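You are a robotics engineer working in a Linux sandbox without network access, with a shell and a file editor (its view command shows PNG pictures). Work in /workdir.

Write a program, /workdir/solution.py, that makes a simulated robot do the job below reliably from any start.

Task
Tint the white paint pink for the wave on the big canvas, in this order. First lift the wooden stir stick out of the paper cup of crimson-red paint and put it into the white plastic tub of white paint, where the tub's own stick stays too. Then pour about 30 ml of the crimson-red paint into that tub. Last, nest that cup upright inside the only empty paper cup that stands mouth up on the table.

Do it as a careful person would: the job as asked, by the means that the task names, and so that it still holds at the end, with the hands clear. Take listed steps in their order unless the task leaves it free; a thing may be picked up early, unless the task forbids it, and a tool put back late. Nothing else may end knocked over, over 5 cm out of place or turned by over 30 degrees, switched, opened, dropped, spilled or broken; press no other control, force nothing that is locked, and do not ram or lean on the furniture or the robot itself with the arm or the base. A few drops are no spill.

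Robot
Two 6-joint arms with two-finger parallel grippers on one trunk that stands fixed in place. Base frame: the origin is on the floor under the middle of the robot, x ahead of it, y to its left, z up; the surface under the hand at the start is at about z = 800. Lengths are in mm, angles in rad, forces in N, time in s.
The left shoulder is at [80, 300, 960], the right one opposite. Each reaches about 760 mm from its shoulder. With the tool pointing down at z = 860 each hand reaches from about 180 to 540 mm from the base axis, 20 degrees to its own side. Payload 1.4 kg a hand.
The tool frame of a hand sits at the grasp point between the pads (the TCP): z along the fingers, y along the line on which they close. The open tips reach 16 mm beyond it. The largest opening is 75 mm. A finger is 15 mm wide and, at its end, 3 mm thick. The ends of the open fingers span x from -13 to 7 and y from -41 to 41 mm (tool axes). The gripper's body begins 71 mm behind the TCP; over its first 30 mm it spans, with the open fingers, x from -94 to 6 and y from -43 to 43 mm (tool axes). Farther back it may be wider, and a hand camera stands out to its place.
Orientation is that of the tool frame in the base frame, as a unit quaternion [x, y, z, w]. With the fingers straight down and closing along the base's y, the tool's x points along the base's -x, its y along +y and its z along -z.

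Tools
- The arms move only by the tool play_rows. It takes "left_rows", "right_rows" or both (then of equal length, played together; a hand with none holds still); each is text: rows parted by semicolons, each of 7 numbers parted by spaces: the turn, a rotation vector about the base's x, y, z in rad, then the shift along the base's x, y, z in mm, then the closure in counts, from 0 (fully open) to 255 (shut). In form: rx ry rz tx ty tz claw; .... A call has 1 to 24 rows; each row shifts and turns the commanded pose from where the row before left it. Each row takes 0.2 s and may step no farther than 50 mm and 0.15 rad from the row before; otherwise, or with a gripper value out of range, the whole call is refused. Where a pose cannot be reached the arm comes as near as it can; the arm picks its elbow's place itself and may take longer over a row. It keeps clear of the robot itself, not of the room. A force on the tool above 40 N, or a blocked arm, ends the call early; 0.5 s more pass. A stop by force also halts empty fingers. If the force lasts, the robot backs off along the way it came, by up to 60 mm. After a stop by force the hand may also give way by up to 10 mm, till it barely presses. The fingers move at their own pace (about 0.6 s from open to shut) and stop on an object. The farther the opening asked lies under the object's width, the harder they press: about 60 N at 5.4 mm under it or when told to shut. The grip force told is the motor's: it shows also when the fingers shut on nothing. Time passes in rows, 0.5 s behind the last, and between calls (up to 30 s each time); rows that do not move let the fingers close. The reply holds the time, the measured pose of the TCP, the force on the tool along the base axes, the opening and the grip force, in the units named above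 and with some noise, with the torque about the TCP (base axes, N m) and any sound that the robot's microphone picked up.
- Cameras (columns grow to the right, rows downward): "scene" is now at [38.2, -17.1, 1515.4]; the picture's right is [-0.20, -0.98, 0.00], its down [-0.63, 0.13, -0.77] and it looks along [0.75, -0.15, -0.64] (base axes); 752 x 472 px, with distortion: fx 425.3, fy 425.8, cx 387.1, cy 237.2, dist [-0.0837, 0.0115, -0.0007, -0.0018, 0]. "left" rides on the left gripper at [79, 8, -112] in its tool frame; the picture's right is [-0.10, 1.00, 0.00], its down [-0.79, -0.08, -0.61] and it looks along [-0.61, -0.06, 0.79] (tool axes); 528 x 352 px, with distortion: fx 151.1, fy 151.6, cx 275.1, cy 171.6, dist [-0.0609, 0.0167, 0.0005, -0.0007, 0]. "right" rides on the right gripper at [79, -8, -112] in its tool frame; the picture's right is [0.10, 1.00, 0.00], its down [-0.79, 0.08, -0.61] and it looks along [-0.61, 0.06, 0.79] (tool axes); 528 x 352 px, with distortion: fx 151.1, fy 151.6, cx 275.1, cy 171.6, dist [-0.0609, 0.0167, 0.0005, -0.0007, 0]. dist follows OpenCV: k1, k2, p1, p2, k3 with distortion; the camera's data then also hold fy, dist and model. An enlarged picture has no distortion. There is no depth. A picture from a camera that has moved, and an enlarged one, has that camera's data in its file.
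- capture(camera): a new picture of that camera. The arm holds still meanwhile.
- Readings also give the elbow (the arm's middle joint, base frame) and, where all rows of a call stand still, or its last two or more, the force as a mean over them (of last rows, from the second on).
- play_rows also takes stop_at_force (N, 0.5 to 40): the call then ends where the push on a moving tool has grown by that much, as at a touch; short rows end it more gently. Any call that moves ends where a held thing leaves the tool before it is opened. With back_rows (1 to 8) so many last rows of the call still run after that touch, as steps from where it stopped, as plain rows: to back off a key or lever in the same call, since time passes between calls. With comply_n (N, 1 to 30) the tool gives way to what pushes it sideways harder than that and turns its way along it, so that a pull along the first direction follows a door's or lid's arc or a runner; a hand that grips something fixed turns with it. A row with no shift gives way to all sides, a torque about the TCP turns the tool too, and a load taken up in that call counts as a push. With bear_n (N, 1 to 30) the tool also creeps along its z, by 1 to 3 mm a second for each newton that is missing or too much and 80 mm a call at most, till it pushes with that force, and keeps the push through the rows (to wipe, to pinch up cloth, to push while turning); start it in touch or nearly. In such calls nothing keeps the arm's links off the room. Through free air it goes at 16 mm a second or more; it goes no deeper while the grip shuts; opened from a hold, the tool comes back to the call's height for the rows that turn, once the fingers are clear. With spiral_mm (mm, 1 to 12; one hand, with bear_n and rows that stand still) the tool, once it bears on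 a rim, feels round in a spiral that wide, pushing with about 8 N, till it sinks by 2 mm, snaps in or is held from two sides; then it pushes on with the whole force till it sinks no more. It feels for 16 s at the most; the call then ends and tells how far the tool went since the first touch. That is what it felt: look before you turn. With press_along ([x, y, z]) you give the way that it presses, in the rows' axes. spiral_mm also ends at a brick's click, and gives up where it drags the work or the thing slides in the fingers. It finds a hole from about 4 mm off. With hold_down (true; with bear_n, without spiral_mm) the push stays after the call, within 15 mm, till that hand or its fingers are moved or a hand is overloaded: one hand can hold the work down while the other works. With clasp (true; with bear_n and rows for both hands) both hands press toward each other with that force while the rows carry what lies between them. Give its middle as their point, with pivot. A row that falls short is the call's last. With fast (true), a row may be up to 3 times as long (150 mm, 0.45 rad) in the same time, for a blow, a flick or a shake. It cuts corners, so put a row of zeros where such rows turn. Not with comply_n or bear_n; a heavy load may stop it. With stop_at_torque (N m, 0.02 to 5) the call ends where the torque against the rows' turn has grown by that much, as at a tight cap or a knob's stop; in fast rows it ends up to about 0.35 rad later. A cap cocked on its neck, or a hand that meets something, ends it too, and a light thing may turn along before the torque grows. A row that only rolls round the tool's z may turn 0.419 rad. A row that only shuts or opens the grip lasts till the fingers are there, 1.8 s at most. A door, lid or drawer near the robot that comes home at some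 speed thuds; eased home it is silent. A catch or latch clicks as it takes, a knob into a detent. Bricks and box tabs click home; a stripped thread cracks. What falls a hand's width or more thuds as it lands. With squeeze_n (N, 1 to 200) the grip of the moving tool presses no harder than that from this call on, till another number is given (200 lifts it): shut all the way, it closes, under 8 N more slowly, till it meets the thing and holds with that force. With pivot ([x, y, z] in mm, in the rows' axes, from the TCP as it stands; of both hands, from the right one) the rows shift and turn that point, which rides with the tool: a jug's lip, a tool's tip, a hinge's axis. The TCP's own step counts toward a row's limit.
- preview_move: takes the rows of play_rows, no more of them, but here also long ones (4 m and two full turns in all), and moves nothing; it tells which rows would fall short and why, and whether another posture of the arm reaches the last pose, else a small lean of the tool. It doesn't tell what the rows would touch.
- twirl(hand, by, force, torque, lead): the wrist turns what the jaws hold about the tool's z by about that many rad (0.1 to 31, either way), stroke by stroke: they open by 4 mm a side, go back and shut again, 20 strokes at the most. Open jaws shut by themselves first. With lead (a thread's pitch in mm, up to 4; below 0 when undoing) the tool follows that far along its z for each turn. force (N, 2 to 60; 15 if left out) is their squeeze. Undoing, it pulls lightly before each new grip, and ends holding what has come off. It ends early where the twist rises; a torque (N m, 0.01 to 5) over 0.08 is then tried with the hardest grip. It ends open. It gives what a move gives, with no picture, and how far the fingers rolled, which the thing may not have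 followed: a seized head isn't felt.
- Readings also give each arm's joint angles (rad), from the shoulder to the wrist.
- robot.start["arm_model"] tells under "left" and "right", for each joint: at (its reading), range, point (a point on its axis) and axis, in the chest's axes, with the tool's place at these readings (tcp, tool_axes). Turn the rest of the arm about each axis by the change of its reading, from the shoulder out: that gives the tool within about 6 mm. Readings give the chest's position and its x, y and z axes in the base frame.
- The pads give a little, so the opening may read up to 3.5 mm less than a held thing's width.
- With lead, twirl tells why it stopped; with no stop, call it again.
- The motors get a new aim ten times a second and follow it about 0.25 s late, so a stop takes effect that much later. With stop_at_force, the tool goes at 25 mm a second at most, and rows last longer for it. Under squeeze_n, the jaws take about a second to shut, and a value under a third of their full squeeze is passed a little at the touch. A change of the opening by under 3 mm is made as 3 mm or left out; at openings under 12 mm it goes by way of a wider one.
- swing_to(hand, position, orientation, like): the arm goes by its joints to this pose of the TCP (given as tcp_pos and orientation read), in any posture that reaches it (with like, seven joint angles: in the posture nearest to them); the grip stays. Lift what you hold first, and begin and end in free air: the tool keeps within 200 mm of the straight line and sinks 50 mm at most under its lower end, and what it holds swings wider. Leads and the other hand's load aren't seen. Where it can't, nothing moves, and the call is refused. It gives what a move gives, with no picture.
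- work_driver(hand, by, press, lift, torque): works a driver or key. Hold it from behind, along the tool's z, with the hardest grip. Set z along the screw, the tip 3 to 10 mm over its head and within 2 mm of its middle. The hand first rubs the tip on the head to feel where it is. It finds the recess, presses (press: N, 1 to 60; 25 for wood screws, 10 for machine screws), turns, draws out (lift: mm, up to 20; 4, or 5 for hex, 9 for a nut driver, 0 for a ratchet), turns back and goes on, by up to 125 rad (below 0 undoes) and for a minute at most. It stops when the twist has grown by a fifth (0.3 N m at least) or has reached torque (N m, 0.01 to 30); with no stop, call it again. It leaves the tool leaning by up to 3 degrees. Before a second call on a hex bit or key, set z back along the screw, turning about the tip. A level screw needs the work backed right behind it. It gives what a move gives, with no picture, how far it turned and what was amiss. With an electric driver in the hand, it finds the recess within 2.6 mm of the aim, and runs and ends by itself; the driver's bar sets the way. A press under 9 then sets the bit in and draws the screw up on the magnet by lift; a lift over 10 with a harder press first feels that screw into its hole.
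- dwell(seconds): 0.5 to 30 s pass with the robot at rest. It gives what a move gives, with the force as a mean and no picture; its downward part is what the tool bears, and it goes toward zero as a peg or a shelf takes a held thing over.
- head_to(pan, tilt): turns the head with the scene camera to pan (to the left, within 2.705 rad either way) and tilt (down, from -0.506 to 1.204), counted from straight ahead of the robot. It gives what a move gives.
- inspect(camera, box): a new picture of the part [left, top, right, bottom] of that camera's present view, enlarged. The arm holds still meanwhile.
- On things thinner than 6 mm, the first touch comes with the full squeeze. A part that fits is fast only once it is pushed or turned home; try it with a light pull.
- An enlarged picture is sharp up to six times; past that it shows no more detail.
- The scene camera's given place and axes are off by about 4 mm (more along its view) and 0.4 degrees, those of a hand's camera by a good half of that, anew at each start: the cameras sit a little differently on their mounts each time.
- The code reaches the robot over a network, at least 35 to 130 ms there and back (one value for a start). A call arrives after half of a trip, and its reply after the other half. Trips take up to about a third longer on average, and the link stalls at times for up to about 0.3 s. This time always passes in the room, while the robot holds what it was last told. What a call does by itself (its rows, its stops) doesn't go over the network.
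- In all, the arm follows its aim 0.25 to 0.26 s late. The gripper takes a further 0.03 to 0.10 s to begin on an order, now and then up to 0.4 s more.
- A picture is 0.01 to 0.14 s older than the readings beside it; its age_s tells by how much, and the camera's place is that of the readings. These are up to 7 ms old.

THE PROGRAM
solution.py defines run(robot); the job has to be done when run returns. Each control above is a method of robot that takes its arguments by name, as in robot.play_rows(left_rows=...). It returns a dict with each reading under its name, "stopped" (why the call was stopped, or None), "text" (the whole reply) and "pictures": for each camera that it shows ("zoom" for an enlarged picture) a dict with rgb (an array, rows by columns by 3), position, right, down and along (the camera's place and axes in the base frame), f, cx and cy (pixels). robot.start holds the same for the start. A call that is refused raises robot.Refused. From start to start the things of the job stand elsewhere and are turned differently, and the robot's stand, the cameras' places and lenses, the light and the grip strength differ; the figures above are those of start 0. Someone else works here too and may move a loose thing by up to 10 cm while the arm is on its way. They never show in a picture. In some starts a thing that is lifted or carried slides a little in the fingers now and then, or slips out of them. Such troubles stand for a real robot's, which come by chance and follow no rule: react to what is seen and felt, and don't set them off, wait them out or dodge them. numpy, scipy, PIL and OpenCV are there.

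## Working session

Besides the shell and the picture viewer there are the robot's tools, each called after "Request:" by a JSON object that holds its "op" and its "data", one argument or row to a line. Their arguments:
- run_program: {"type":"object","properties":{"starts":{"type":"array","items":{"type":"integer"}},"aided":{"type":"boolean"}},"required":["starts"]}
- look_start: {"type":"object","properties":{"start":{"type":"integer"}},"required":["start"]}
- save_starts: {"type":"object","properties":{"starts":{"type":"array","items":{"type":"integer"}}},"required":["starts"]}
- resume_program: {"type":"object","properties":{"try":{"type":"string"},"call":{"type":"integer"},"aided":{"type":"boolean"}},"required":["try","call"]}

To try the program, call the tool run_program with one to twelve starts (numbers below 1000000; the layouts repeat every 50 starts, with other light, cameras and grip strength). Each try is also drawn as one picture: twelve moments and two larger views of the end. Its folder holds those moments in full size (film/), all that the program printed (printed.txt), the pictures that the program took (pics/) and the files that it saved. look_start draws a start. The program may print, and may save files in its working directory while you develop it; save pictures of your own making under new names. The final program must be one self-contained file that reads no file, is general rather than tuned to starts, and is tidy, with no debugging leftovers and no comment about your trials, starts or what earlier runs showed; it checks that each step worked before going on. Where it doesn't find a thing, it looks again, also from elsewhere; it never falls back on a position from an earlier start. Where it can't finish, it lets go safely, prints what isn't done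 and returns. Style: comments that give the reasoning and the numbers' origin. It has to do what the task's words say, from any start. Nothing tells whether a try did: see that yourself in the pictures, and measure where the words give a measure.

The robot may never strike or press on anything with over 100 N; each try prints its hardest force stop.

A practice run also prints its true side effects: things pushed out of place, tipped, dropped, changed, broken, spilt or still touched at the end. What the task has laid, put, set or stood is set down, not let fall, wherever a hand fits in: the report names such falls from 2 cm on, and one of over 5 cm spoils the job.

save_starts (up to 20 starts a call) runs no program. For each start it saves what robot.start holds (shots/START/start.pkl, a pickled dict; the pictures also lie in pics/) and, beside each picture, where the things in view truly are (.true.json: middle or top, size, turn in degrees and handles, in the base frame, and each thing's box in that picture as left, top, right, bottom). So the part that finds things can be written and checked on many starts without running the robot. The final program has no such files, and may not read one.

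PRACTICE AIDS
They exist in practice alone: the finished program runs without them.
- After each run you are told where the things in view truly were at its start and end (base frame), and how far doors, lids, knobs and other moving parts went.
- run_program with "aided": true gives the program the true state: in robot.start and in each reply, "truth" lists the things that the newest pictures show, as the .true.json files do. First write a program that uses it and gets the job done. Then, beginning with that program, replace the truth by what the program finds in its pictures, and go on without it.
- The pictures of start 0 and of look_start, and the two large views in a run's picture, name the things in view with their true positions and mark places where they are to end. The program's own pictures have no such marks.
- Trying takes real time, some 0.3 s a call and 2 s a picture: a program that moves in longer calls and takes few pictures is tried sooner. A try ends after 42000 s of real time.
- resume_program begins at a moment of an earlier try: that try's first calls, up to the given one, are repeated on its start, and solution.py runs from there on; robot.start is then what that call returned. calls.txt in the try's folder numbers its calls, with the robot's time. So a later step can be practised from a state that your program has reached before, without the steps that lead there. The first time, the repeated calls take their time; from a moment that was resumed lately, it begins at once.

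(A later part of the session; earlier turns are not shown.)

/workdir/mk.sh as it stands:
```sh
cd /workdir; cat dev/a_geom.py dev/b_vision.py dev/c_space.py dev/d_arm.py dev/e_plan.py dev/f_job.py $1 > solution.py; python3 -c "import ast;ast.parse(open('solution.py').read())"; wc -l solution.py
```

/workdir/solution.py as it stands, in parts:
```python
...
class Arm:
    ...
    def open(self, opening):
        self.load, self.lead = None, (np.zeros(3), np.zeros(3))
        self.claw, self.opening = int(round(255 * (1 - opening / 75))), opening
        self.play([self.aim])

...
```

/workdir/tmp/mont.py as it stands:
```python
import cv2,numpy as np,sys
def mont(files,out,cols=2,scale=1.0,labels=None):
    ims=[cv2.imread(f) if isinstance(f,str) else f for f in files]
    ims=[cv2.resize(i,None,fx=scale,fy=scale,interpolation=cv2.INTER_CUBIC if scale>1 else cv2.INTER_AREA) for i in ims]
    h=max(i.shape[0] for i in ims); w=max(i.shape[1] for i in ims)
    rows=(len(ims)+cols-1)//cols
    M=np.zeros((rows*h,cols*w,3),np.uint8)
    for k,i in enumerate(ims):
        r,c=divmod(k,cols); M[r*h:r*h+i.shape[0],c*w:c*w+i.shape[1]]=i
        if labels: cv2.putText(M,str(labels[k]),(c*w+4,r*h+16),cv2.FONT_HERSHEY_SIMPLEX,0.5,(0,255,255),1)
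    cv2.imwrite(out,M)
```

```bash
cd /workdir; export OMP_NUM_THREADS=1 OPENBLAS_NUM_THREADS=1; (for s in 1 2 3 4 5 6; do SEED=$s python3 tmp/mock.py 20; done) > tmp/x1.txt & (for s in 1 2 3 4 5 6; do SEED=$s python3 tmp/mock.py 33; done) > tmp/x2.txt; wait; cat tmp/x1.txt tmp/x2.txt | sed -E 's/stick [lr] az[^;]*; set [^;]*; //'; sh mk.sh dev/z_dbg.py
```

```text
20 cup r az-12 p19; down [728.   5.]; cup l az-42 p19; pour az-41 as-80 m18; nest az-5 p18 h29 sl1 28s
20 cup r az-9 p19; down [722.   4.]; cup l az-42 p19; pour az-41 as80 m18; nest az-5 p19 h29 sl0 33s
20 cup r az-12 p19; down [726.   9.]; cup l az-42 p19; pour az-41 as-80 m18; nest az-5 p19 h30 sl0 30s
20 cup r az-9 p19; down [728.   5.]; cup l az-42 p19; pour az-41 as-80 m18; nest az-5 p19 h29 sl0 25s
20 cup r az-9 p19; down [710. -14.]; cup l az-50 p24; pour az-41 as-80 m18; nest az-5 p21 h32 sl3 24s
20 cup r az-12 p19; down [710. -13.]; cup l az-50 p19; pour az-41 as-80 m18; nest az-5 p19 h29 sl0 25s
33 cup r az-12 p19; pour az18 as80 m18; nest az28 p12 h29 sl7 18s
33 cup r az-12 p19; pour az18 as80 m18; nest az28 p10 h33 sl9 17s
33 cup r az-12 p19; pour az18 as80 m18; nest az28 p10 h33 sl9 17s
33 cup r az-11 p19; pour az19 as80 m18; nest az28 p10 h33 sl9 17s
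33 cup r az-12 p19; pour az18 as80 m18; nest az28 p8 h37 sl11 16s
33 cup r az-12 p19; pour az18 as80 m18; nest az28 p8 h37 sl11 10s
1732 solution.py
```

Request:
{"op": "run_program", "data": {
  "starts": [40,90,140,190,133,183,220,270]
}}

```text
start 40: the program ran to its end; ended at 275 s after 190 calls; force stops 0; side effects: none; picture: runs/056_start40/film.png
truly, at the start (base frame, mm): magenta stir stick middle [725.0, -62.0, 867.0], turned 148.0 degrees; white paint tub middle [560.0, -135.0, 854.0], turned 90.0 degrees; magenta paint cup middle [743.0, -73.0, 839.0], turned 90.0 degrees; empty paper cup middle [721.0, 62.0, 839.0], turned -99.0 degrees; white stir stick middle [557.0, -126.0, 861.0], turned 109.0 degrees; airbrush middle [572.0, 42.0, 808.0], turned 179.0 degrees; upturned paper cup middle [704.0, -178.0, 839.0], turned -50.0 degrees
truly, at the end (base frame, mm): magenta stir stick middle [546.0, -131.0, 863.0], turned 110.0 degrees; white paint tub middle [560.0, -135.0, 854.0], turned 90.0 degrees; magenta paint cup middle [724.0, 61.0, 868.0], turned 132.0 degrees; empty paper cup middle [724.0, 60.0, 839.0], turned -100.0 degrees; white stir stick middle [560.0, -125.0, 861.0], turned 110.0 degrees
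truly, parts that move: airbrush trigger slides from 0 (shut) to 3 (open) mm: -0 at the start, -0 to -0 on the way, -0 at the end
Done: about 33 ml poured.
shut l 14.8 [687.3 -42.2 905.5] az-32 p20
release stick [ 537.8 -153.8  807.7] tilt 20.4
shut r 58.9 [723.9 -74.3 867.2] az-9 p20
meter: paint 102 poured 0 tilt 60.0 (nom 60.0) true None -1 1 0 1 2 1 4 7 10 15 18 19 21 24 24 27 27 28 29 29 31
poured 33.0
release cup [718.8  65.2 834.8] tilt 6.4
peak MB 211 limit (-1, -1) (-1, -1)

start 90: the program ran to its end; ended at 252 s after 176 calls; force stops 0; side effects: none; picture: runs/056_start90/film.png
truly, at the start (base frame, mm): magenta stir stick middle [725.0, -62.0, 867.0], turned 148.0 degrees; white paint tub middle [560.0, -135.0, 854.0], turned 90.0 degrees; magenta paint cup middle [743.0, -73.0, 839.0], turned 90.0 degrees; empty paper cup middle [721.0, 62.0, 839.0], turned -99.0 degrees; white stir stick middle [557.0, -126.0, 861.0], turned 109.0 degrees; airbrush middle [572.0, 42.0, 808.0], turned 179.0 degrees; upturned paper cup middle [704.0, -178.0, 839.0], turned -50.0 degrees
truly, at the end (base frame, mm): magenta stir stick middle [545.0, -130.0, 862.0], turned 113.0 degrees; white paint tub middle [560.0, -135.0, 854.0], turned 90.0 degrees; magenta paint cup middle [721.0, 63.0, 868.0], turned 128.0 degrees; empty paper cup middle [721.0, 63.0, 839.0], turned -98.0 degrees; white stir stick middle [559.0, -126.0, 862.0], turned 111.0 degrees
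truly, parts that move: airbrush trigger slides from 0 (shut) to 3 (open) mm: -0 at the start, -0 to -0 on the way, -0 at the end
Done: about 30 ml poured.
shut l 14.8 [700.5 -45.2 906.2] az-32 p20
release stick [ 552.7 -159.9  804.7] tilt 20.2
shut r 58.9 [735.6 -73.4 868.3] az-9 p19
meter: paint 79 poured 0 tilt 66.6 (nom 66.6) true None 0 -1 0 0 1 3 6 8 10 15 18 19 21 22 23 24 27 29
poured 29.7
release cup [728.1  63.9 832.5] tilt 6.7
peak MB 211 limit (-1, -1) (-1, -1)

start 140: the program ran to its end; ended at 243 s after 177 calls; force stops 0; side effects: none; picture: runs/056_start140/film.png
truly, at the start (base frame, mm): magenta stir stick middle [725.0, -62.0, 867.0], turned 148.0 degrees; white paint tub middle [560.0, -135.0, 854.0], turned 90.0 degrees; magenta paint cup middle [743.0, -73.0, 839.0], turned 90.0 degrees; empty paper cup middle [721.0, 62.0, 839.0], turned -99.0 degrees; white stir stick middle [557.0, -126.0, 861.0], turned 109.0 degrees; airbrush middle [572.0, 42.0, 808.0], turned 179.0 degrees; upturned paper cup middle [704.0, -178.0, 839.0], turned -50.0 degrees
truly, at the end (base frame, mm): magenta stir stick middle [569.0, -115.0, 865.0], turned 130.0 degrees; white paint tub middle [560.0, -135.0, 854.0], turned 90.0 degrees; magenta paint cup middle [721.0, 62.0, 869.0], turned 128.0 degrees; empty paper cup middle [721.0, 62.0, 839.0], turned -98.0 degrees; white stir stick middle [557.0, -127.0, 861.0], turned 109.0 degrees
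truly, parts that move: airbrush trigger slides from 0 (shut) to 3 (open) mm: -0 at the start, -0 to -0 on the way, -0 at the end
Done: about 32 ml poured.
shut l 14.8 [697.5 -35.9 904.8] az-32 p20
release stick [ 590.1 -123.1  804.9] tilt 12.2
shut r 61.0 [735.1 -68.9 869. ] az-9 p19
meter: paint 97 poured 0 tilt 61.6 (nom 61.4) true None -1 0 1 0 1 3 5 7 13 15 16 18 20 24 24 26 27 27 29 29
poured 32.2
release cup [721.7  67.1 828.5] tilt 6.6
peak MB 211 limit (-1, -1) (-1, -1)

start 190: the program ran to its end; ended at 266 s after 176 calls; force stops 0; side effects: none; picture: runs/056_start190/film.png
truly, at the start (base frame, mm): magenta stir stick middle [725.0, -62.0, 867.0], turned 148.0 degrees; white paint tub middle [560.0, -135.0, 854.0], turned 90.0 degrees; magenta paint cup middle [743.0, -73.0, 839.0], turned 90.0 degrees; empty paper cup middle [721.0, 62.0, 839.0], turned -99.0 degrees; white stir stick middle [557.0, -126.0, 861.0], turned 109.0 degrees; airbrush middle [572.0, 42.0, 808.0], turned 179.0 degrees; upturned paper cup middle [704.0, -178.0, 839.0], turned -50.0 degrees
truly, at the end (base frame, mm): magenta stir stick middle [571.0, -114.0, 865.0], turned 123.0 degrees; white paint tub middle [560.0, -135.0, 854.0], turned 90.0 degrees; magenta paint cup middle [721.0, 62.0, 869.0], turned 131.0 degrees; empty paper cup middle [721.0, 63.0, 839.0], turned -98.0 degrees; white stir stick middle [556.0, -127.0, 861.0], turned 110.0 degrees
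truly, parts that move: airbrush trigger slides from 0 (shut) to 3 (open) mm: -0 at the start, -0 to -0 on the way, -0 at the end
Done: about 33 ml poured.
shut l 14.6 [704.  -50.4 907.3] az-32 p20
release stick [ 589.3 -142.   807.5] tilt 20.1
shut r 59.3 [734.3 -79.9 862.3] az-9 p19
meter: paint 108 poured 0 tilt 56.6 (nom 58.3) true None 0 0 0 1 1 4 7 10 13 16 18 20 23 24 26 28 29
poured 33.0
release cup [724.2  57.2 828.1] tilt 2.7
peak MB 211 limit (-1, -1) (-1, -1)

start 133: the program ran to its end; ended at 232 s after 172 calls; force stops 0; side effects: none; picture: runs/056_start133/film.png
truly, at the start (base frame, mm): magenta stir stick middle [725.0, -62.0, 867.0], turned 148.0 degrees; white paint tub middle [560.0, -135.0, 854.0], turned 90.0 degrees; magenta paint cup middle [743.0, -73.0, 839.0], turned 90.0 degrees; empty paper cup middle [737.0, 63.0, 839.0], turned 99.0 degrees; white stir stick middle [557.0, -126.0, 861.0], turned 109.0 degrees; airbrush middle [572.0, 42.0, 808.0], turned 179.0 degrees; upturned paper cup middle [704.0, -178.0, 839.0], turned -50.0 degrees
truly, at the end (base frame, mm): magenta stir stick middle [544.0, -130.0, 863.0], turned 109.0 degrees; white paint tub middle [560.0, -135.0, 854.0], turned 90.0 degrees; magenta paint cup middle [738.0, 64.0, 868.0], turned 129.0 degrees; empty paper cup middle [738.0, 64.0, 839.0], turned 99.0 degrees; white stir stick middle [559.0, -126.0, 861.0], turned 109.0 degrees
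truly, parts that move: airbrush trigger slides from 0 (shut) to 3 (open) mm: -0 at the start, -0 to -0 on the way, -0 at the end
Done: about 32 ml poured.
shut l 14.6 [697.4 -43.5 913.3] az-32 p19
release stick [ 545.3 -155.3  806.5] tilt 20.2
shut r 57.8 [735.8 -71.6 869.2] az-12 p19
meter: paint 83 poured 0 tilt 65.5 (nom 65.3) true None -1 0 1 1 1 4 6 7 12 13 15 18 19 21 23 27 28
poured 32.2
release cup [739.1  64.9 828.1] tilt 6.5
peak MB 211 limit (-1, -1) (-1, -1)

start 183: the program ran to its end; ended at 300 s after 211 calls; force stops 0; side effects: none; picture: runs/056_start183/film.png
truly, at the start (base frame, mm): magenta stir stick middle [725.0, -62.0, 867.0], turned 148.0 degrees; white paint tub middle [560.0, -135.0, 854.0], turned 90.0 degrees; magenta paint cup middle [743.0, -73.0, 839.0], turned 90.0 degrees; empty paper cup middle [737.0, 63.0, 839.0], turned 99.0 degrees; white stir stick middle [557.0, -126.0, 861.0], turned 109.0 degrees; airbrush middle [572.0, 42.0, 808.0], turned 179.0 degrees; upturned paper cup middle [704.0, -178.0, 839.0], turned -50.0 degrees
truly, at the end (base frame, mm): magenta stir stick middle [543.0, -130.0, 863.0], turned 112.0 degrees; white paint tub middle [560.0, -135.0, 854.0], turned 90.0 degrees; magenta paint cup middle [737.0, 63.0, 868.0], turned 104.0 degrees; empty paper cup middle [737.0, 63.0, 839.0], turned 100.0 degrees; white stir stick middle [558.0, -126.0, 862.0], turned 109.0 degrees
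truly, parts that move: airbrush trigger slides from 0 (shut) to 3 (open) mm: -0 at the start, -0 to -0 on the way, -0 at the end
Done: about 31 ml poured.
shut l 14.7 [698.9 -33.8 906.4] az-32 p20
release stick [ 540.9 -142.   804.2] tilt 11.8
shut r 60.7 [734.4 -58.7 867.5] az-14 p19
release cup [621.5  99.1 804.4] tilt 0.8
shut l 61.5 [618.6  97.6 863.5] az-11 p24
meter: paint 80 poured 0 tilt 68.8 (nom 66.3) true None -1 1 0 1 1 1 4 5 7 11 13 15 18 20 20 21 21 24 25
poured 30.5
release cup [736.5  72.  831.4] tilt 3.8
peak MB 211 limit (-1, -1) (-1, -1)

start 220: the program ran to its end; ended at 311 s after 210 calls; force stops 0; side effects: none; picture: runs/056_start220/film.png
truly, at the start (base frame, mm): magenta stir stick middle [725.0, -62.0, 867.0], turned 148.0 degrees; white paint tub middle [560.0, -135.0, 854.0], turned 90.0 degrees; magenta paint cup middle [743.0, -73.0, 839.0], turned 90.0 degrees; empty paper cup middle [770.0, 107.0, 839.0], turned -68.0 degrees; white stir stick middle [557.0, -126.0, 861.0], turned 109.0 degrees; airbrush middle [572.0, 42.0, 808.0], turned 179.0 degrees; upturned paper cup middle [704.0, -178.0, 839.0], turned -50.0 degrees; airbrush trigger middle [562.0, 15.0, 811.0], slid to -0.0 (shut 0.0, open 3.0)
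truly, at the end (base frame, mm): magenta stir stick middle [540.0, -126.0, 864.0], turned 101.0 degrees; white paint tub middle [560.0, -135.0, 854.0], turned 90.0 degrees; magenta paint cup middle [773.0, 107.0, 869.0], turned 152.0 degrees; empty paper cup middle [773.0, 107.0, 839.0], turned -73.0 degrees; white stir stick middle [559.0, -126.0, 862.0], turned 107.0 degrees
truly, parts that move: airbrush trigger slides from 0 (shut) to 3 (open) mm: -0 at the start, -0 to -0 on the way, -0 at the end
Done: about 31 ml poured.
shut l 14.5 [694.  -36.9 906.1] az-32 p20
release stick [ 534.4 -143.5  806.6] tilt 11.8
shut r 59.4 [734.6 -65.8 868.8] az-11 p19
release cup [698.1  -7.7 800.7] tilt 0.6
shut l 59.1 [699.8  -7.9 864.3] az-53 p23
meter: paint 93 poured 0 tilt 61.4 (nom 62.4) true None 0 1 0 -1 1 1 4 7 9 13 16 19 21 22 24 25 27 28 29 30
poured 31.4
release cup [767.4 111.7 833.3] tilt 2.7
peak MB 211 limit (-1, -1) (-1, -1)

start 270: the program ran to its end; ended at 300 s after 206 calls; force stops 0; side effects: none; picture: runs/056_start270/film.png
truly, at the start (base frame, mm): magenta stir stick middle [725.0, -62.0, 867.0], turned 148.0 degrees; white paint tub middle [560.0, -135.0, 854.0], turned 90.0 degrees; magenta paint cup middle [743.0, -73.0, 839.0], turned 90.0 degrees; empty paper cup middle [770.0, 107.0, 839.0], turned -68.0 degrees; white stir stick middle [557.0, -126.0, 861.0], turned 109.0 degrees; airbrush middle [572.0, 42.0, 808.0], turned 179.0 degrees; upturned paper cup middle [704.0, -178.0, 839.0], turned -50.0 degrees; airbrush trigger middle [562.0, 15.0, 811.0], slid to -0.0 (shut 0.0, open 3.0)
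truly, at the end (base frame, mm): magenta stir stick middle [541.0, -127.0, 864.0], turned 104.0 degrees; white paint tub middle [560.0, -135.0, 854.0], turned 90.0 degrees; magenta paint cup middle [776.0, 106.0, 869.0], turned 107.0 degrees; empty paper cup middle [776.0, 106.0, 839.0], turned -71.0 degrees; white stir stick middle [558.0, -126.0, 862.0], turned 108.0 degrees
truly, parts that move: airbrush trigger slides from 0 (shut) to 3 (open) mm: -0 at the start, -0 to -0 on the way, -0 at the end
Done: about 34 ml poured.
shut l 14.8 [690.4 -39.7 910. ] az-32 p20
release stick [ 535.1 -141.1  804.8] tilt 11.9
shut r 59.9 [731.7 -68.5 870.1] az-14 p19
release cup [616.6  91.  800.7] tilt 1.1
shut l 61.8 [623.6  87.5 863.4] az-15 p24
meter: paint 79 poured 0 tilt 66.7 (nom 66.7) true None -1 0 1 1 3 4 5 9 10 13 18 21 24 24 24 26 27 29
poured 33.8
release cup [760.5 107.  829.7] tilt 2.2
peak MB 211 limit (-1, -1) (-1, -1)
```

```bash
cd /workdir; sh mk.sh; cp solution.py sol_v57_clean.py; awk 'length>120' solution.py | wc -l; sed -n '/^def grasp_styles/,/^def nest_pose/p' solution.py; python3 - <<'E'
import numpy as np
r=np.random.default_rng()
lay=r.permutation(50); s=[int(l+50*r.integers(20,19000)) for l in lay]
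open('tmp/final_starts.txt','w').write(str(s))
for i in range(0,50,12): print(s[i:i+12])
E
```

```text
1639 solution.py
0
def grasp_styles(arms, room):
    """For each arm, pitches and depths of a grasp of the cup, rated also by how it could nest it then.

    The flatter the hand and the nearer the cup to its tips, the farther it reaches; but the tips
    have to pass the cup's middle. Also gives the cost of nesting above which a second grasp is
    the better way.
    """
    styles = [(pitch, short) for pitch in rad([19, 21, 24, 28, 33]) for short in (3, 8)]
    loads = [Load("cup", cup_grasp(0 * UP, 0, *style), 0 * UP, UP) for style in styles]
    onward = np.array([[plan_nest(arm, room, load)[0] for load in loads] for arm in arms])
    most = min(onward.min(), 30) + REGRASP
    by_rim = [(rad(17), 8, most + 4), (rad(15), 8, most + 7)]       # only to fetch a cup from the reach's end
    return {arm: [(pitch, short, min(cost, most) + ((pitch - rad(26)) / rad(25)) ** 2 + short / 12)
                  for (pitch, short), cost in zip(styles, costs)] + by_rim for arm, costs in zip(arms, onward)}, most


def plan_cup_grasp(arm, room, base, styles):
    """The poses that lead to a grasp, and the one that lifts the cup off the table.

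    If something stands close behind the hand, it may come down a quarter nearer to the cup. Under
    7 mm of slack, each mm that is missing is one that the tips get less far round the cup.
    """
    ways, extra = [], []
    for (pitch, short, cost), azimuth in product(styles, arm.azimuths(base, 3)):
        goal = cup_grasp(base, azimuth, pitch, short)
        ways += [lead_in(goal, share) + [shifted(goal, 20 * UP)] for share in (1.0, 0.75)]
        extra += [cost, cost + 8 / short]
    missing = (7 - arm.slack([way[-2] for way in ways])).clip(0)
    things = room.everything(room.find("red"))
    return arm.cheapest(ways, ways, extra + (missing / 4) ** 2, things, hand_balls(arm.side, 75))


def nest_pose(load, base, azimuth, slant, height):
[233357, 218770, 410326, 723740, 572205, 613835, 79987, 457489, 326503, 124479, 672895, 716175]
[31211, 327541, 109202, 624400, 317951, 110686, 484681, 866769, 512266, 510518, 176362, 639078]
[320143, 795692, 730923, 555154, 711233, 392259, 534074, 724246, 642717, 137277, 873521, 80288]
[881458, 641506, 710949, 218184, 767313, 1998, 405982, 165165, 442880, 55860, 245894, 786264]
[99822, 77247]
```

Request:
{"op": "run_program", "data": {
  "starts": [233357,218770,410326,723740,572205,613835,79987,457489,326503,124479,672895,716175]
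}}

```text
start 233357: the program ran to its end; ended at 201 s after 170 calls; force stops 0; side effects: none; picture: runs/057_start233357/film.png
truly, at the start (base frame, mm): magenta stir stick middle [625.0, -62.0, 867.0], turned 148.0 degrees; white paint tub middle [460.0, -135.0, 854.0], turned 90.0 degrees; magenta paint cup middle [643.0, -73.0, 839.0], turned 90.0 degrees; empty paper cup middle [720.0, 124.0, 839.0], turned 159.0 degrees; white stir stick middle [457.0, -126.0, 861.0], turned 109.0 degrees; upturned paper cup middle [604.0, -178.0, 839.0], turned -50.0 degrees; airbrush middle [472.0, 42.0, 808.0], turned 179.0 degrees; airbrush trigger middle [462.0, 15.0, 811.0], slid to -0.0 (shut 0.0, open 3.0); blue stir stick middle [708.0, -18.0, 867.0], turned -173.0 degrees; large wet canvas middle [800.0, -450.0, 893.0], turned 90.0 degrees; blue paint cup middle [729.0, -16.0, 839.0], turned 90.0 degrees
truly, at the end (base frame, mm): magenta stir stick middle [442.0, -132.0, 863.0], turned 116.0 degrees; white paint tub middle [460.0, -135.0, 854.0], turned 90.0 degrees; magenta paint cup middle [720.0, 124.0, 869.0], turned 101.0 degrees; empty paper cup middle [720.0, 124.0, 839.0], turned 159.0 degrees; white stir stick middle [457.0, -126.0, 862.0], turned 109.0 degrees; upturned paper cup middle [604.0, -178.0, 839.0], turned -50.0 degrees
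truly, parts that move: airbrush trigger slides from 0 (shut) to 3 (open) mm: -0 at the start, -0 to -0 on the way, -0 at the end
Done: about 35 ml poured.

start 218770: the program ran to its end; ended at 215 s after 165 calls; force stops 0; side effects: magenta cup is still touched; picture: runs/057_start218770/film.png
truly, at the start (base frame, mm): magenta stir stick middle [725.0, -62.0, 867.0], turned 148.0 degrees; white paint tub middle [560.0, -135.0, 854.0], turned 90.0 degrees; magenta paint cup middle [743.0, -73.0, 839.0], turned 90.0 degrees; empty paper cup middle [770.0, 107.0, 839.0], turned -68.0 degrees; white stir stick middle [557.0, -126.0, 861.0], turned 109.0 degrees; airbrush middle [572.0, 42.0, 808.0], turned 179.0 degrees; upturned paper cup middle [704.0, -178.0, 839.0], turned -50.0 degrees; airbrush trigger middle [562.0, 15.0, 811.0], slid to -0.0 (shut 0.0, open 3.0)
truly, at the end (base frame, mm): magenta stir stick middle [547.0, -131.0, 863.0], turned 110.0 degrees; white paint tub middle [560.0, -135.0, 854.0], turned 90.0 degrees; magenta paint cup middle [310.0, -415.0, 1029.0], turned 92.0 degrees; empty paper cup middle [770.0, 107.0, 839.0], turned -68.0 degrees; white stir stick middle [559.0, -126.0, 861.0], turned 111.0 degrees
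truly, parts that move: airbrush trigger slides from 0 (shut) to 3 (open) mm: -0 at the start, -0 to -0 on the way, -0 at the end
Setback: the red cup was moved
Setback: no bare spot for the cup
Setback: no bare spot for the cup
Setback: no bare spot for the cup
Setback: no bare spot for the cup
Setback: no bare spot for the cup
Setback: no bare spot for the cup
Setback: no bare spot for the cup
Setback: no bare spot for the cup
Not done: the paint is not poured; the cup is not nested

start 410326: the program ran to its end; ended at 208 s after 167 calls; force stops 0; side effects: none; picture: runs/057_start410326/film.png
truly, at the start (base frame, mm): magenta stir stick middle [625.0, -62.0, 867.0], turned 148.0 degrees; white paint tub middle [460.0, -135.0, 854.0], turned 90.0 degrees; magenta paint cup middle [643.0, -73.0, 839.0], turned 90.0 degrees; empty paper cup middle [619.0, 58.0, 839.0], turned 90.0 degrees; white stir stick middle [457.0, -126.0, 861.0], turned 109.0 degrees; upturned paper cup middle [604.0, -178.0, 839.0], turned -50.0 degrees; airbrush middle [472.0, 42.0, 808.0], turned 179.0 degrees; airbrush trigger middle [462.0, 15.0, 811.0], slid to -0.0 (shut 0.0, open 3.0); blue stir stick middle [708.0, -18.0, 867.0], turned -173.0 degrees; large wet canvas middle [800.0, -450.0, 893.0], turned 90.0 degrees; blue paint cup middle [729.0, -16.0, 839.0], turned 90.0 degrees
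truly, at the end (base frame, mm): magenta stir stick middle [446.0, -131.0, 863.0], turned 111.0 degrees; white paint tub middle [460.0, -135.0, 854.0], turned 90.0 degrees; magenta paint cup middle [622.0, 57.0, 869.0], turned 136.0 degrees; empty paper cup middle [622.0, 57.0, 839.0], turned 90.0 degrees; white stir stick middle [460.0, -125.0, 861.0], turned 111.0 degrees; upturned paper cup middle [604.0, -178.0, 839.0], turned -50.0 degrees
truly, parts that move: airbrush trigger slides from 0 (shut) to 3 (open) mm: -0 at the start, -0 to -0 on the way, -0 at the end
Done: about 31 ml poured.

start 723740: the program ran to its end; ended at 236 s after 178 calls; force stops 0; side effects: none; picture: runs/057_start723740/film.png
truly, at the start (base frame, mm): magenta stir stick middle [725.0, -62.0, 867.0], turned 148.0 degrees; white paint tub middle [560.0, -135.0, 854.0], turned 90.0 degrees; magenta paint cup middle [743.0, -73.0, 839.0], turned 90.0 degrees; empty paper cup middle [721.0, 62.0, 839.0], turned -99.0 degrees; white stir stick middle [557.0, -126.0, 861.0], turned 109.0 degrees; airbrush middle [572.0, 42.0, 808.0], turned 179.0 degrees; upturned paper cup middle [704.0, -178.0, 839.0], turned -50.0 degrees
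truly, at the end (base frame, mm): magenta stir stick middle [546.0, -131.0, 863.0], turned 111.0 degrees; white paint tub middle [560.0, -135.0, 854.0], turned 90.0 degrees; magenta paint cup middle [720.0, 61.0, 868.0], turned 133.0 degrees; empty paper cup middle [721.0, 61.0, 839.0], turned -100.0 degrees; white stir stick middle [560.0, -125.0, 861.0], turned 111.0 degrees
truly, parts that move: airbrush trigger slides from 0 (shut) to 3 (open) mm: -0 at the start, -0 to -0 on the way, -0 at the end
Done: about 30 ml poured.

start 572205: the program ran to its end; ended at 213 s after 165 calls; force stops 0; side effects: none; picture: runs/057_start572205/film.png
truly, at the start (base frame, mm): magenta stir stick middle [675.0, -12.0, 867.0], turned 148.0 degrees; white paint tub middle [510.0, -85.0, 854.0], turned 90.0 degrees; magenta paint cup middle [693.0, -23.0, 839.0], turned 90.0 degrees; empty paper cup middle [683.0, 118.0, 839.0], turned -157.0 degrees; white stir stick middle [507.0, -76.0, 861.0], turned 109.0 degrees; airbrush middle [522.0, 92.0, 808.0], turned 179.0 degrees; airbrush trigger middle [512.0, 65.0, 811.0], slid to -0.0 (shut 0.0, open 3.0); upturned paper cup middle [654.0, -128.0, 839.0], turned -50.0 degrees
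truly, at the end (base frame, mm): magenta stir stick middle [496.0, -80.0, 863.0], turned 110.0 degrees; white paint tub middle [510.0, -85.0, 854.0], turned 90.0 degrees; magenta paint cup middle [684.0, 115.0, 868.0], turned 76.0 degrees; empty paper cup middle [684.0, 115.0, 839.0], turned -160.0 degrees; white stir stick middle [510.0, -75.0, 861.0], turned 110.0 degrees
truly, parts that move: airbrush trigger slides from 0 (shut) to 3 (open) mm: -0 at the start, -0 to -0 on the way, -0 at the end
Done: about 28 ml poured.

start 613835: the program ran to its end; ended at 353 s after 253 calls; force stops 0; side effects: none; picture: runs/057_start613835/film.png
truly, at the start (base frame, mm): magenta stir stick middle [675.0, -62.0, 867.0], turned 148.0 degrees; white paint tub middle [510.0, -135.0, 854.0], turned 90.0 degrees; magenta paint cup middle [693.0, -73.0, 839.0], turned 90.0 degrees; empty paper cup middle [698.0, 91.0, 839.0], turned 116.0 degrees; white stir stick middle [507.0, -126.0, 861.0], turned 109.0 degrees; upturned paper cup middle [654.0, -178.0, 839.0], turned -50.0 degrees; airbrush middle [522.0, 42.0, 808.0], turned 179.0 degrees; airbrush trigger middle [512.0, 15.0, 811.0], slid to -0.0 (shut 0.0, open 3.0)
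truly, at the end (base frame, mm): magenta stir stick middle [496.0, -130.0, 863.0], turned 110.0 degrees; white paint tub middle [510.0, -135.0, 854.0], turned 90.0 degrees; magenta paint cup middle [697.0, 91.0, 868.0], turned 142.0 degrees; empty paper cup middle [697.0, 91.0, 839.0], turned 115.0 degrees; white stir stick middle [510.0, -125.0, 861.0], turned 110.0 degrees
truly, parts that move: airbrush trigger slides from 0 (shut) to 3 (open) mm: -0 at the start, -0 to -0 on the way, -0 at the end
Done: about 32 ml poured.

start 79987: the program ran to its end; ended at 223 s after 171 calls; force stops 0; side effects: none; picture: runs/057_start79987/film.png
truly, at the start (base frame, mm): magenta stir stick middle [675.0, -12.0, 867.0], turned 148.0 degrees; white paint tub middle [510.0, -85.0, 854.0], turned 90.0 degrees; magenta paint cup middle [693.0, -23.0, 839.0], turned 90.0 degrees; empty paper cup middle [805.0, 137.0, 839.0], turned -99.0 degrees; white stir stick middle [507.0, -76.0, 861.0], turned 109.0 degrees; airbrush middle [522.0, 92.0, 808.0], turned 179.0 degrees; airbrush trigger middle [512.0, 65.0, 811.0], slid to -0.0 (shut 0.0, open 3.0); upturned paper cup middle [654.0, -128.0, 839.0], turned -50.0 degrees; blue stir stick middle [758.0, 32.0, 867.0], turned -173.0 degrees
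truly, at the end (base frame, mm): magenta stir stick middle [496.0, -80.0, 862.0], turned 112.0 degrees; white paint tub middle [510.0, -85.0, 854.0], turned 90.0 degrees; magenta paint cup middle [810.0, 139.0, 868.0], turned 91.0 degrees; empty paper cup middle [810.0, 139.0, 839.0], turned -94.0 degrees; white stir stick middle [509.0, -76.0, 862.0], turned 109.0 degrees
truly, parts that move: airbrush trigger slides from 0 (shut) to 3 (open) mm: -0 at the start, -0 to -0 on the way, -0 at the end; relief valve pull knob slides from 0 (shut) to 5 (open) mm: -0 at the start, -0 to -0 on the way, -0 at the end
Done: about 31 ml poured.

start 457489: the program ran to its end; ended at 211 s after 178 calls; force stops 0; side effects: none; picture: runs/057_start457489/film.png
truly, at the start (base frame, mm): magenta stir stick middle [575.0, -62.0, 867.0], turned 148.0 degrees; white paint tub middle [410.0, -135.0, 854.0], turned 90.0 degrees; magenta paint cup middle [593.0, -73.0, 839.0], turned 90.0 degrees; empty paper cup middle [668.0, 123.0, 839.0], turned 79.0 degrees; white stir stick middle [407.0, -126.0, 861.0], turned 109.0 degrees; upturned paper cup middle [554.0, -178.0, 839.0], turned -50.0 degrees; airbrush middle [422.0, 42.0, 808.0], turned 179.0 degrees; airbrush trigger middle [412.0, 15.0, 811.0], slid to -0.0 (shut 0.0, open 3.0); large wet canvas middle [750.0, -450.0, 893.0], turned 90.0 degrees; blue stir stick middle [658.0, -18.0, 867.0], turned -173.0 degrees; blue paint cup middle [679.0, -16.0, 839.0], turned 90.0 degrees
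truly, at the end (base frame, mm): magenta stir stick middle [420.0, -119.0, 863.0], turned 111.0 degrees; white paint tub middle [410.0, -135.0, 854.0], turned 90.0 degrees; magenta paint cup middle [666.0, 124.0, 868.0], turned 119.0 degrees; empty paper cup middle [666.0, 124.0, 839.0], turned 74.0 degrees; white stir stick middle [406.0, -127.0, 862.0], turned 110.0 degrees; upturned paper cup middle [554.0, -178.0, 839.0], turned -50.0 degrees; upturned paper cup middle [554.0, -722.0, 839.0], turned -50.0 degrees; large wet canvas middle [750.0, -450.0, 893.0], turned 90.0 degrees
truly, parts that move: airbrush trigger slides from 0 (shut) to 3 (open) mm: -0 at the start, -0 to -0 on the way, -0 at the end
Done: about 35 ml poured.

start 326503: the program ran to its end; ended at 207 s after 165 calls; force stops 0; side effects: none; picture: runs/057_start326503/film.png
truly, at the start (base frame, mm): magenta stir stick middle [625.0, -112.0, 867.0], turned 148.0 degrees; white paint tub middle [460.0, -185.0, 854.0], turned 90.0 degrees; magenta paint cup middle [643.0, -123.0, 839.0], turned 90.0 degrees; empty paper cup middle [759.0, 79.0, 839.0], turned -49.0 degrees; white stir stick middle [457.0, -176.0, 861.0], turned 109.0 degrees; upturned paper cup middle [604.0, -228.0, 839.0], turned -50.0 degrees; airbrush trigger middle [462.0, -35.0, 811.0], slid to -0.0 (shut 0.0, open 3.0); airbrush middle [472.0, -8.0, 808.0], turned 179.0 degrees; blue stir stick middle [708.0, -68.0, 867.0], turned -173.0 degrees; blue paint cup middle [729.0, -66.0, 839.0], turned 90.0 degrees; large wet canvas middle [800.0, -500.0, 893.0], turned 90.0 degrees
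truly, at the end (base frame, mm): magenta stir stick middle [471.0, -164.0, 866.0], turned 125.0 degrees; white paint tub middle [460.0, -185.0, 854.0], turned 90.0 degrees; magenta paint cup middle [760.0, 80.0, 868.0], turned 103.0 degrees; empty paper cup middle [760.0, 80.0, 839.0], turned -54.0 degrees; white stir stick middle [456.0, -177.0, 862.0], turned 109.0 degrees; upturned paper cup middle [604.0, -228.0, 839.0], turned -50.0 degrees
truly, parts that move: airbrush trigger slides from 0 (shut) to 3 (open) mm: -0 at the start, -0 to -0 on the way, -0 at the end; relief valve pull knob slides from 0 (shut) to 5 (open) mm: -0 at the start, -0 to -0 on the way, -0 at the end
Done: about 32 ml poured.

start 124479: the program ran to its end; ended at 319 s after 225 calls; force stops 0; side effects: none; picture: runs/057_start124479/film.png
truly, at the start (base frame, mm): magenta stir stick middle [675.0, -112.0, 867.0], turned 148.0 degrees; white paint tub middle [510.0, -185.0, 854.0], turned 90.0 degrees; magenta paint cup middle [693.0, -123.0, 839.0], turned 90.0 degrees; empty paper cup middle [766.0, 92.0, 839.0], turned -64.0 degrees; white stir stick middle [507.0, -176.0, 861.0], turned 109.0 degrees; upturned paper cup middle [654.0, -228.0, 839.0], turned -50.0 degrees; airbrush trigger middle [512.0, -35.0, 811.0], slid to -0.0 (shut 0.0, open 3.0); airbrush middle [522.0, -8.0, 808.0], turned 179.0 degrees; blue stir stick middle [758.0, -68.0, 867.0], turned -173.0 degrees
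truly, at the end (base frame, mm): magenta stir stick middle [496.0, -180.0, 862.0], turned 112.0 degrees; white paint tub middle [510.0, -185.0, 854.0], turned 90.0 degrees; magenta paint cup middle [769.0, 92.0, 868.0], turned 165.0 degrees; empty paper cup middle [769.0, 92.0, 839.0], turned -64.0 degrees; white stir stick middle [509.0, -176.0, 862.0], turned 109.0 degrees; upturned paper cup middle [654.0, -228.0, 839.0], turned -50.0 degrees
truly, parts that move: airbrush trigger slides from 0 (shut) to 3 (open) mm: -0 at the start, -0 to -0 on the way, -0 at the end
Setback: the tub is not where it was
Setback: the tub is not where it was
Done: about 33 ml poured.

start 672895: the program ran to its end; ended at 223 s after 172 calls; force stops 0; side effects: none; picture: runs/057_start672895/film.png
truly, at the start (base frame, mm): magenta stir stick middle [675.0, -62.0, 867.0], turned 148.0 degrees; white paint tub middle [510.0, -135.0, 854.0], turned 90.0 degrees; magenta paint cup middle [693.0, -73.0, 839.0], turned 90.0 degrees; empty paper cup middle [706.0, 142.0, 839.0], turned -130.0 degrees; white stir stick middle [507.0, -126.0, 861.0], turned 109.0 degrees; upturned paper cup middle [654.0, -178.0, 839.0], turned -50.0 degrees; airbrush middle [522.0, 42.0, 808.0], turned 179.0 degrees; airbrush trigger middle [512.0, 15.0, 811.0], slid to -0.0 (shut 0.0, open 3.0)
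truly, at the end (base frame, mm): magenta stir stick middle [496.0, -130.0, 863.0], turned 110.0 degrees; white paint tub middle [510.0, -135.0, 854.0], turned 90.0 degrees; magenta paint cup middle [705.0, 143.0, 869.0], turned 116.0 degrees; empty paper cup middle [705.0, 143.0, 839.0], turned -134.0 degrees; white stir stick middle [510.0, -125.0, 861.0], turned 110.0 degrees; upturned paper cup middle [654.0, -178.0, 839.0], turned -50.0 degrees
truly, parts that move: airbrush trigger slides from 0 (shut) to 3 (open) mm: -0 at the start, -0 to -0 on the way, -0 at the end
Done: about 31 ml poured.

start 716175: the program ran to its end; ended at 68 s after 83 calls; force stops 0; side effects: none; picture: runs/057_start716175/film.png
truly, at the start (base frame, mm): magenta stir stick middle [575.0, -62.0, 867.0], turned 148.0 degrees; white paint tub middle [410.0, -135.0, 854.0], turned 90.0 degrees; magenta paint cup middle [593.0, -73.0, 839.0], turned 90.0 degrees; empty paper cup middle [663.0, 80.0, 839.0], turned 17.0 degrees; white stir stick middle [407.0, -126.0, 861.0], turned 109.0 degrees; upturned paper cup middle [554.0, -178.0, 839.0], turned -50.0 degrees; airbrush middle [422.0, 42.0, 808.0], turned 179.0 degrees; airbrush trigger middle [412.0, 15.0, 811.0], slid to -0.0 (shut 0.0, open 3.0); blue stir stick middle [658.0, -18.0, 867.0], turned -173.0 degrees; large wet canvas middle [750.0, -450.0, 893.0], turned 90.0 degrees; blue paint cup middle [679.0, -16.0, 839.0], turned 90.0 degrees
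truly, at the end (base frame, mm): magenta stir stick middle [499.0, -5.0, 801.0], turned -178.0 degrees; white paint tub middle [410.0, -135.0, 854.0], turned 90.0 degrees; magenta paint cup middle [596.0, -62.0, 839.0], turned 113.0 degrees; empty paper cup middle [663.0, 80.0, 839.0], turned 17.0 degrees; white stir stick middle [407.0, -126.0, 861.0], turned 109.0 degrees; upturned paper cup middle [554.0, -178.0, 839.0], turned -50.0 degrees; upturned paper cup middle [554.0, -722.0, 839.0], turned -50.0 degrees
truly, parts that move: airbrush trigger slides from 0 (shut) to 3 (open) mm: -0 at the start, -0 to -0 on the way, -0 at the end
Setback: stopped in row 12 (left hand): the held thing left the tool; the commanded pose is now the measured one
Setback: the stick is not in the tub
Setback: the stick is not in the tub
Setback: the stick is not in the tub
Setback: the stick is not in the tub
Not done: the stick is not in the tub; the paint is not poured; the cup is not nested
```

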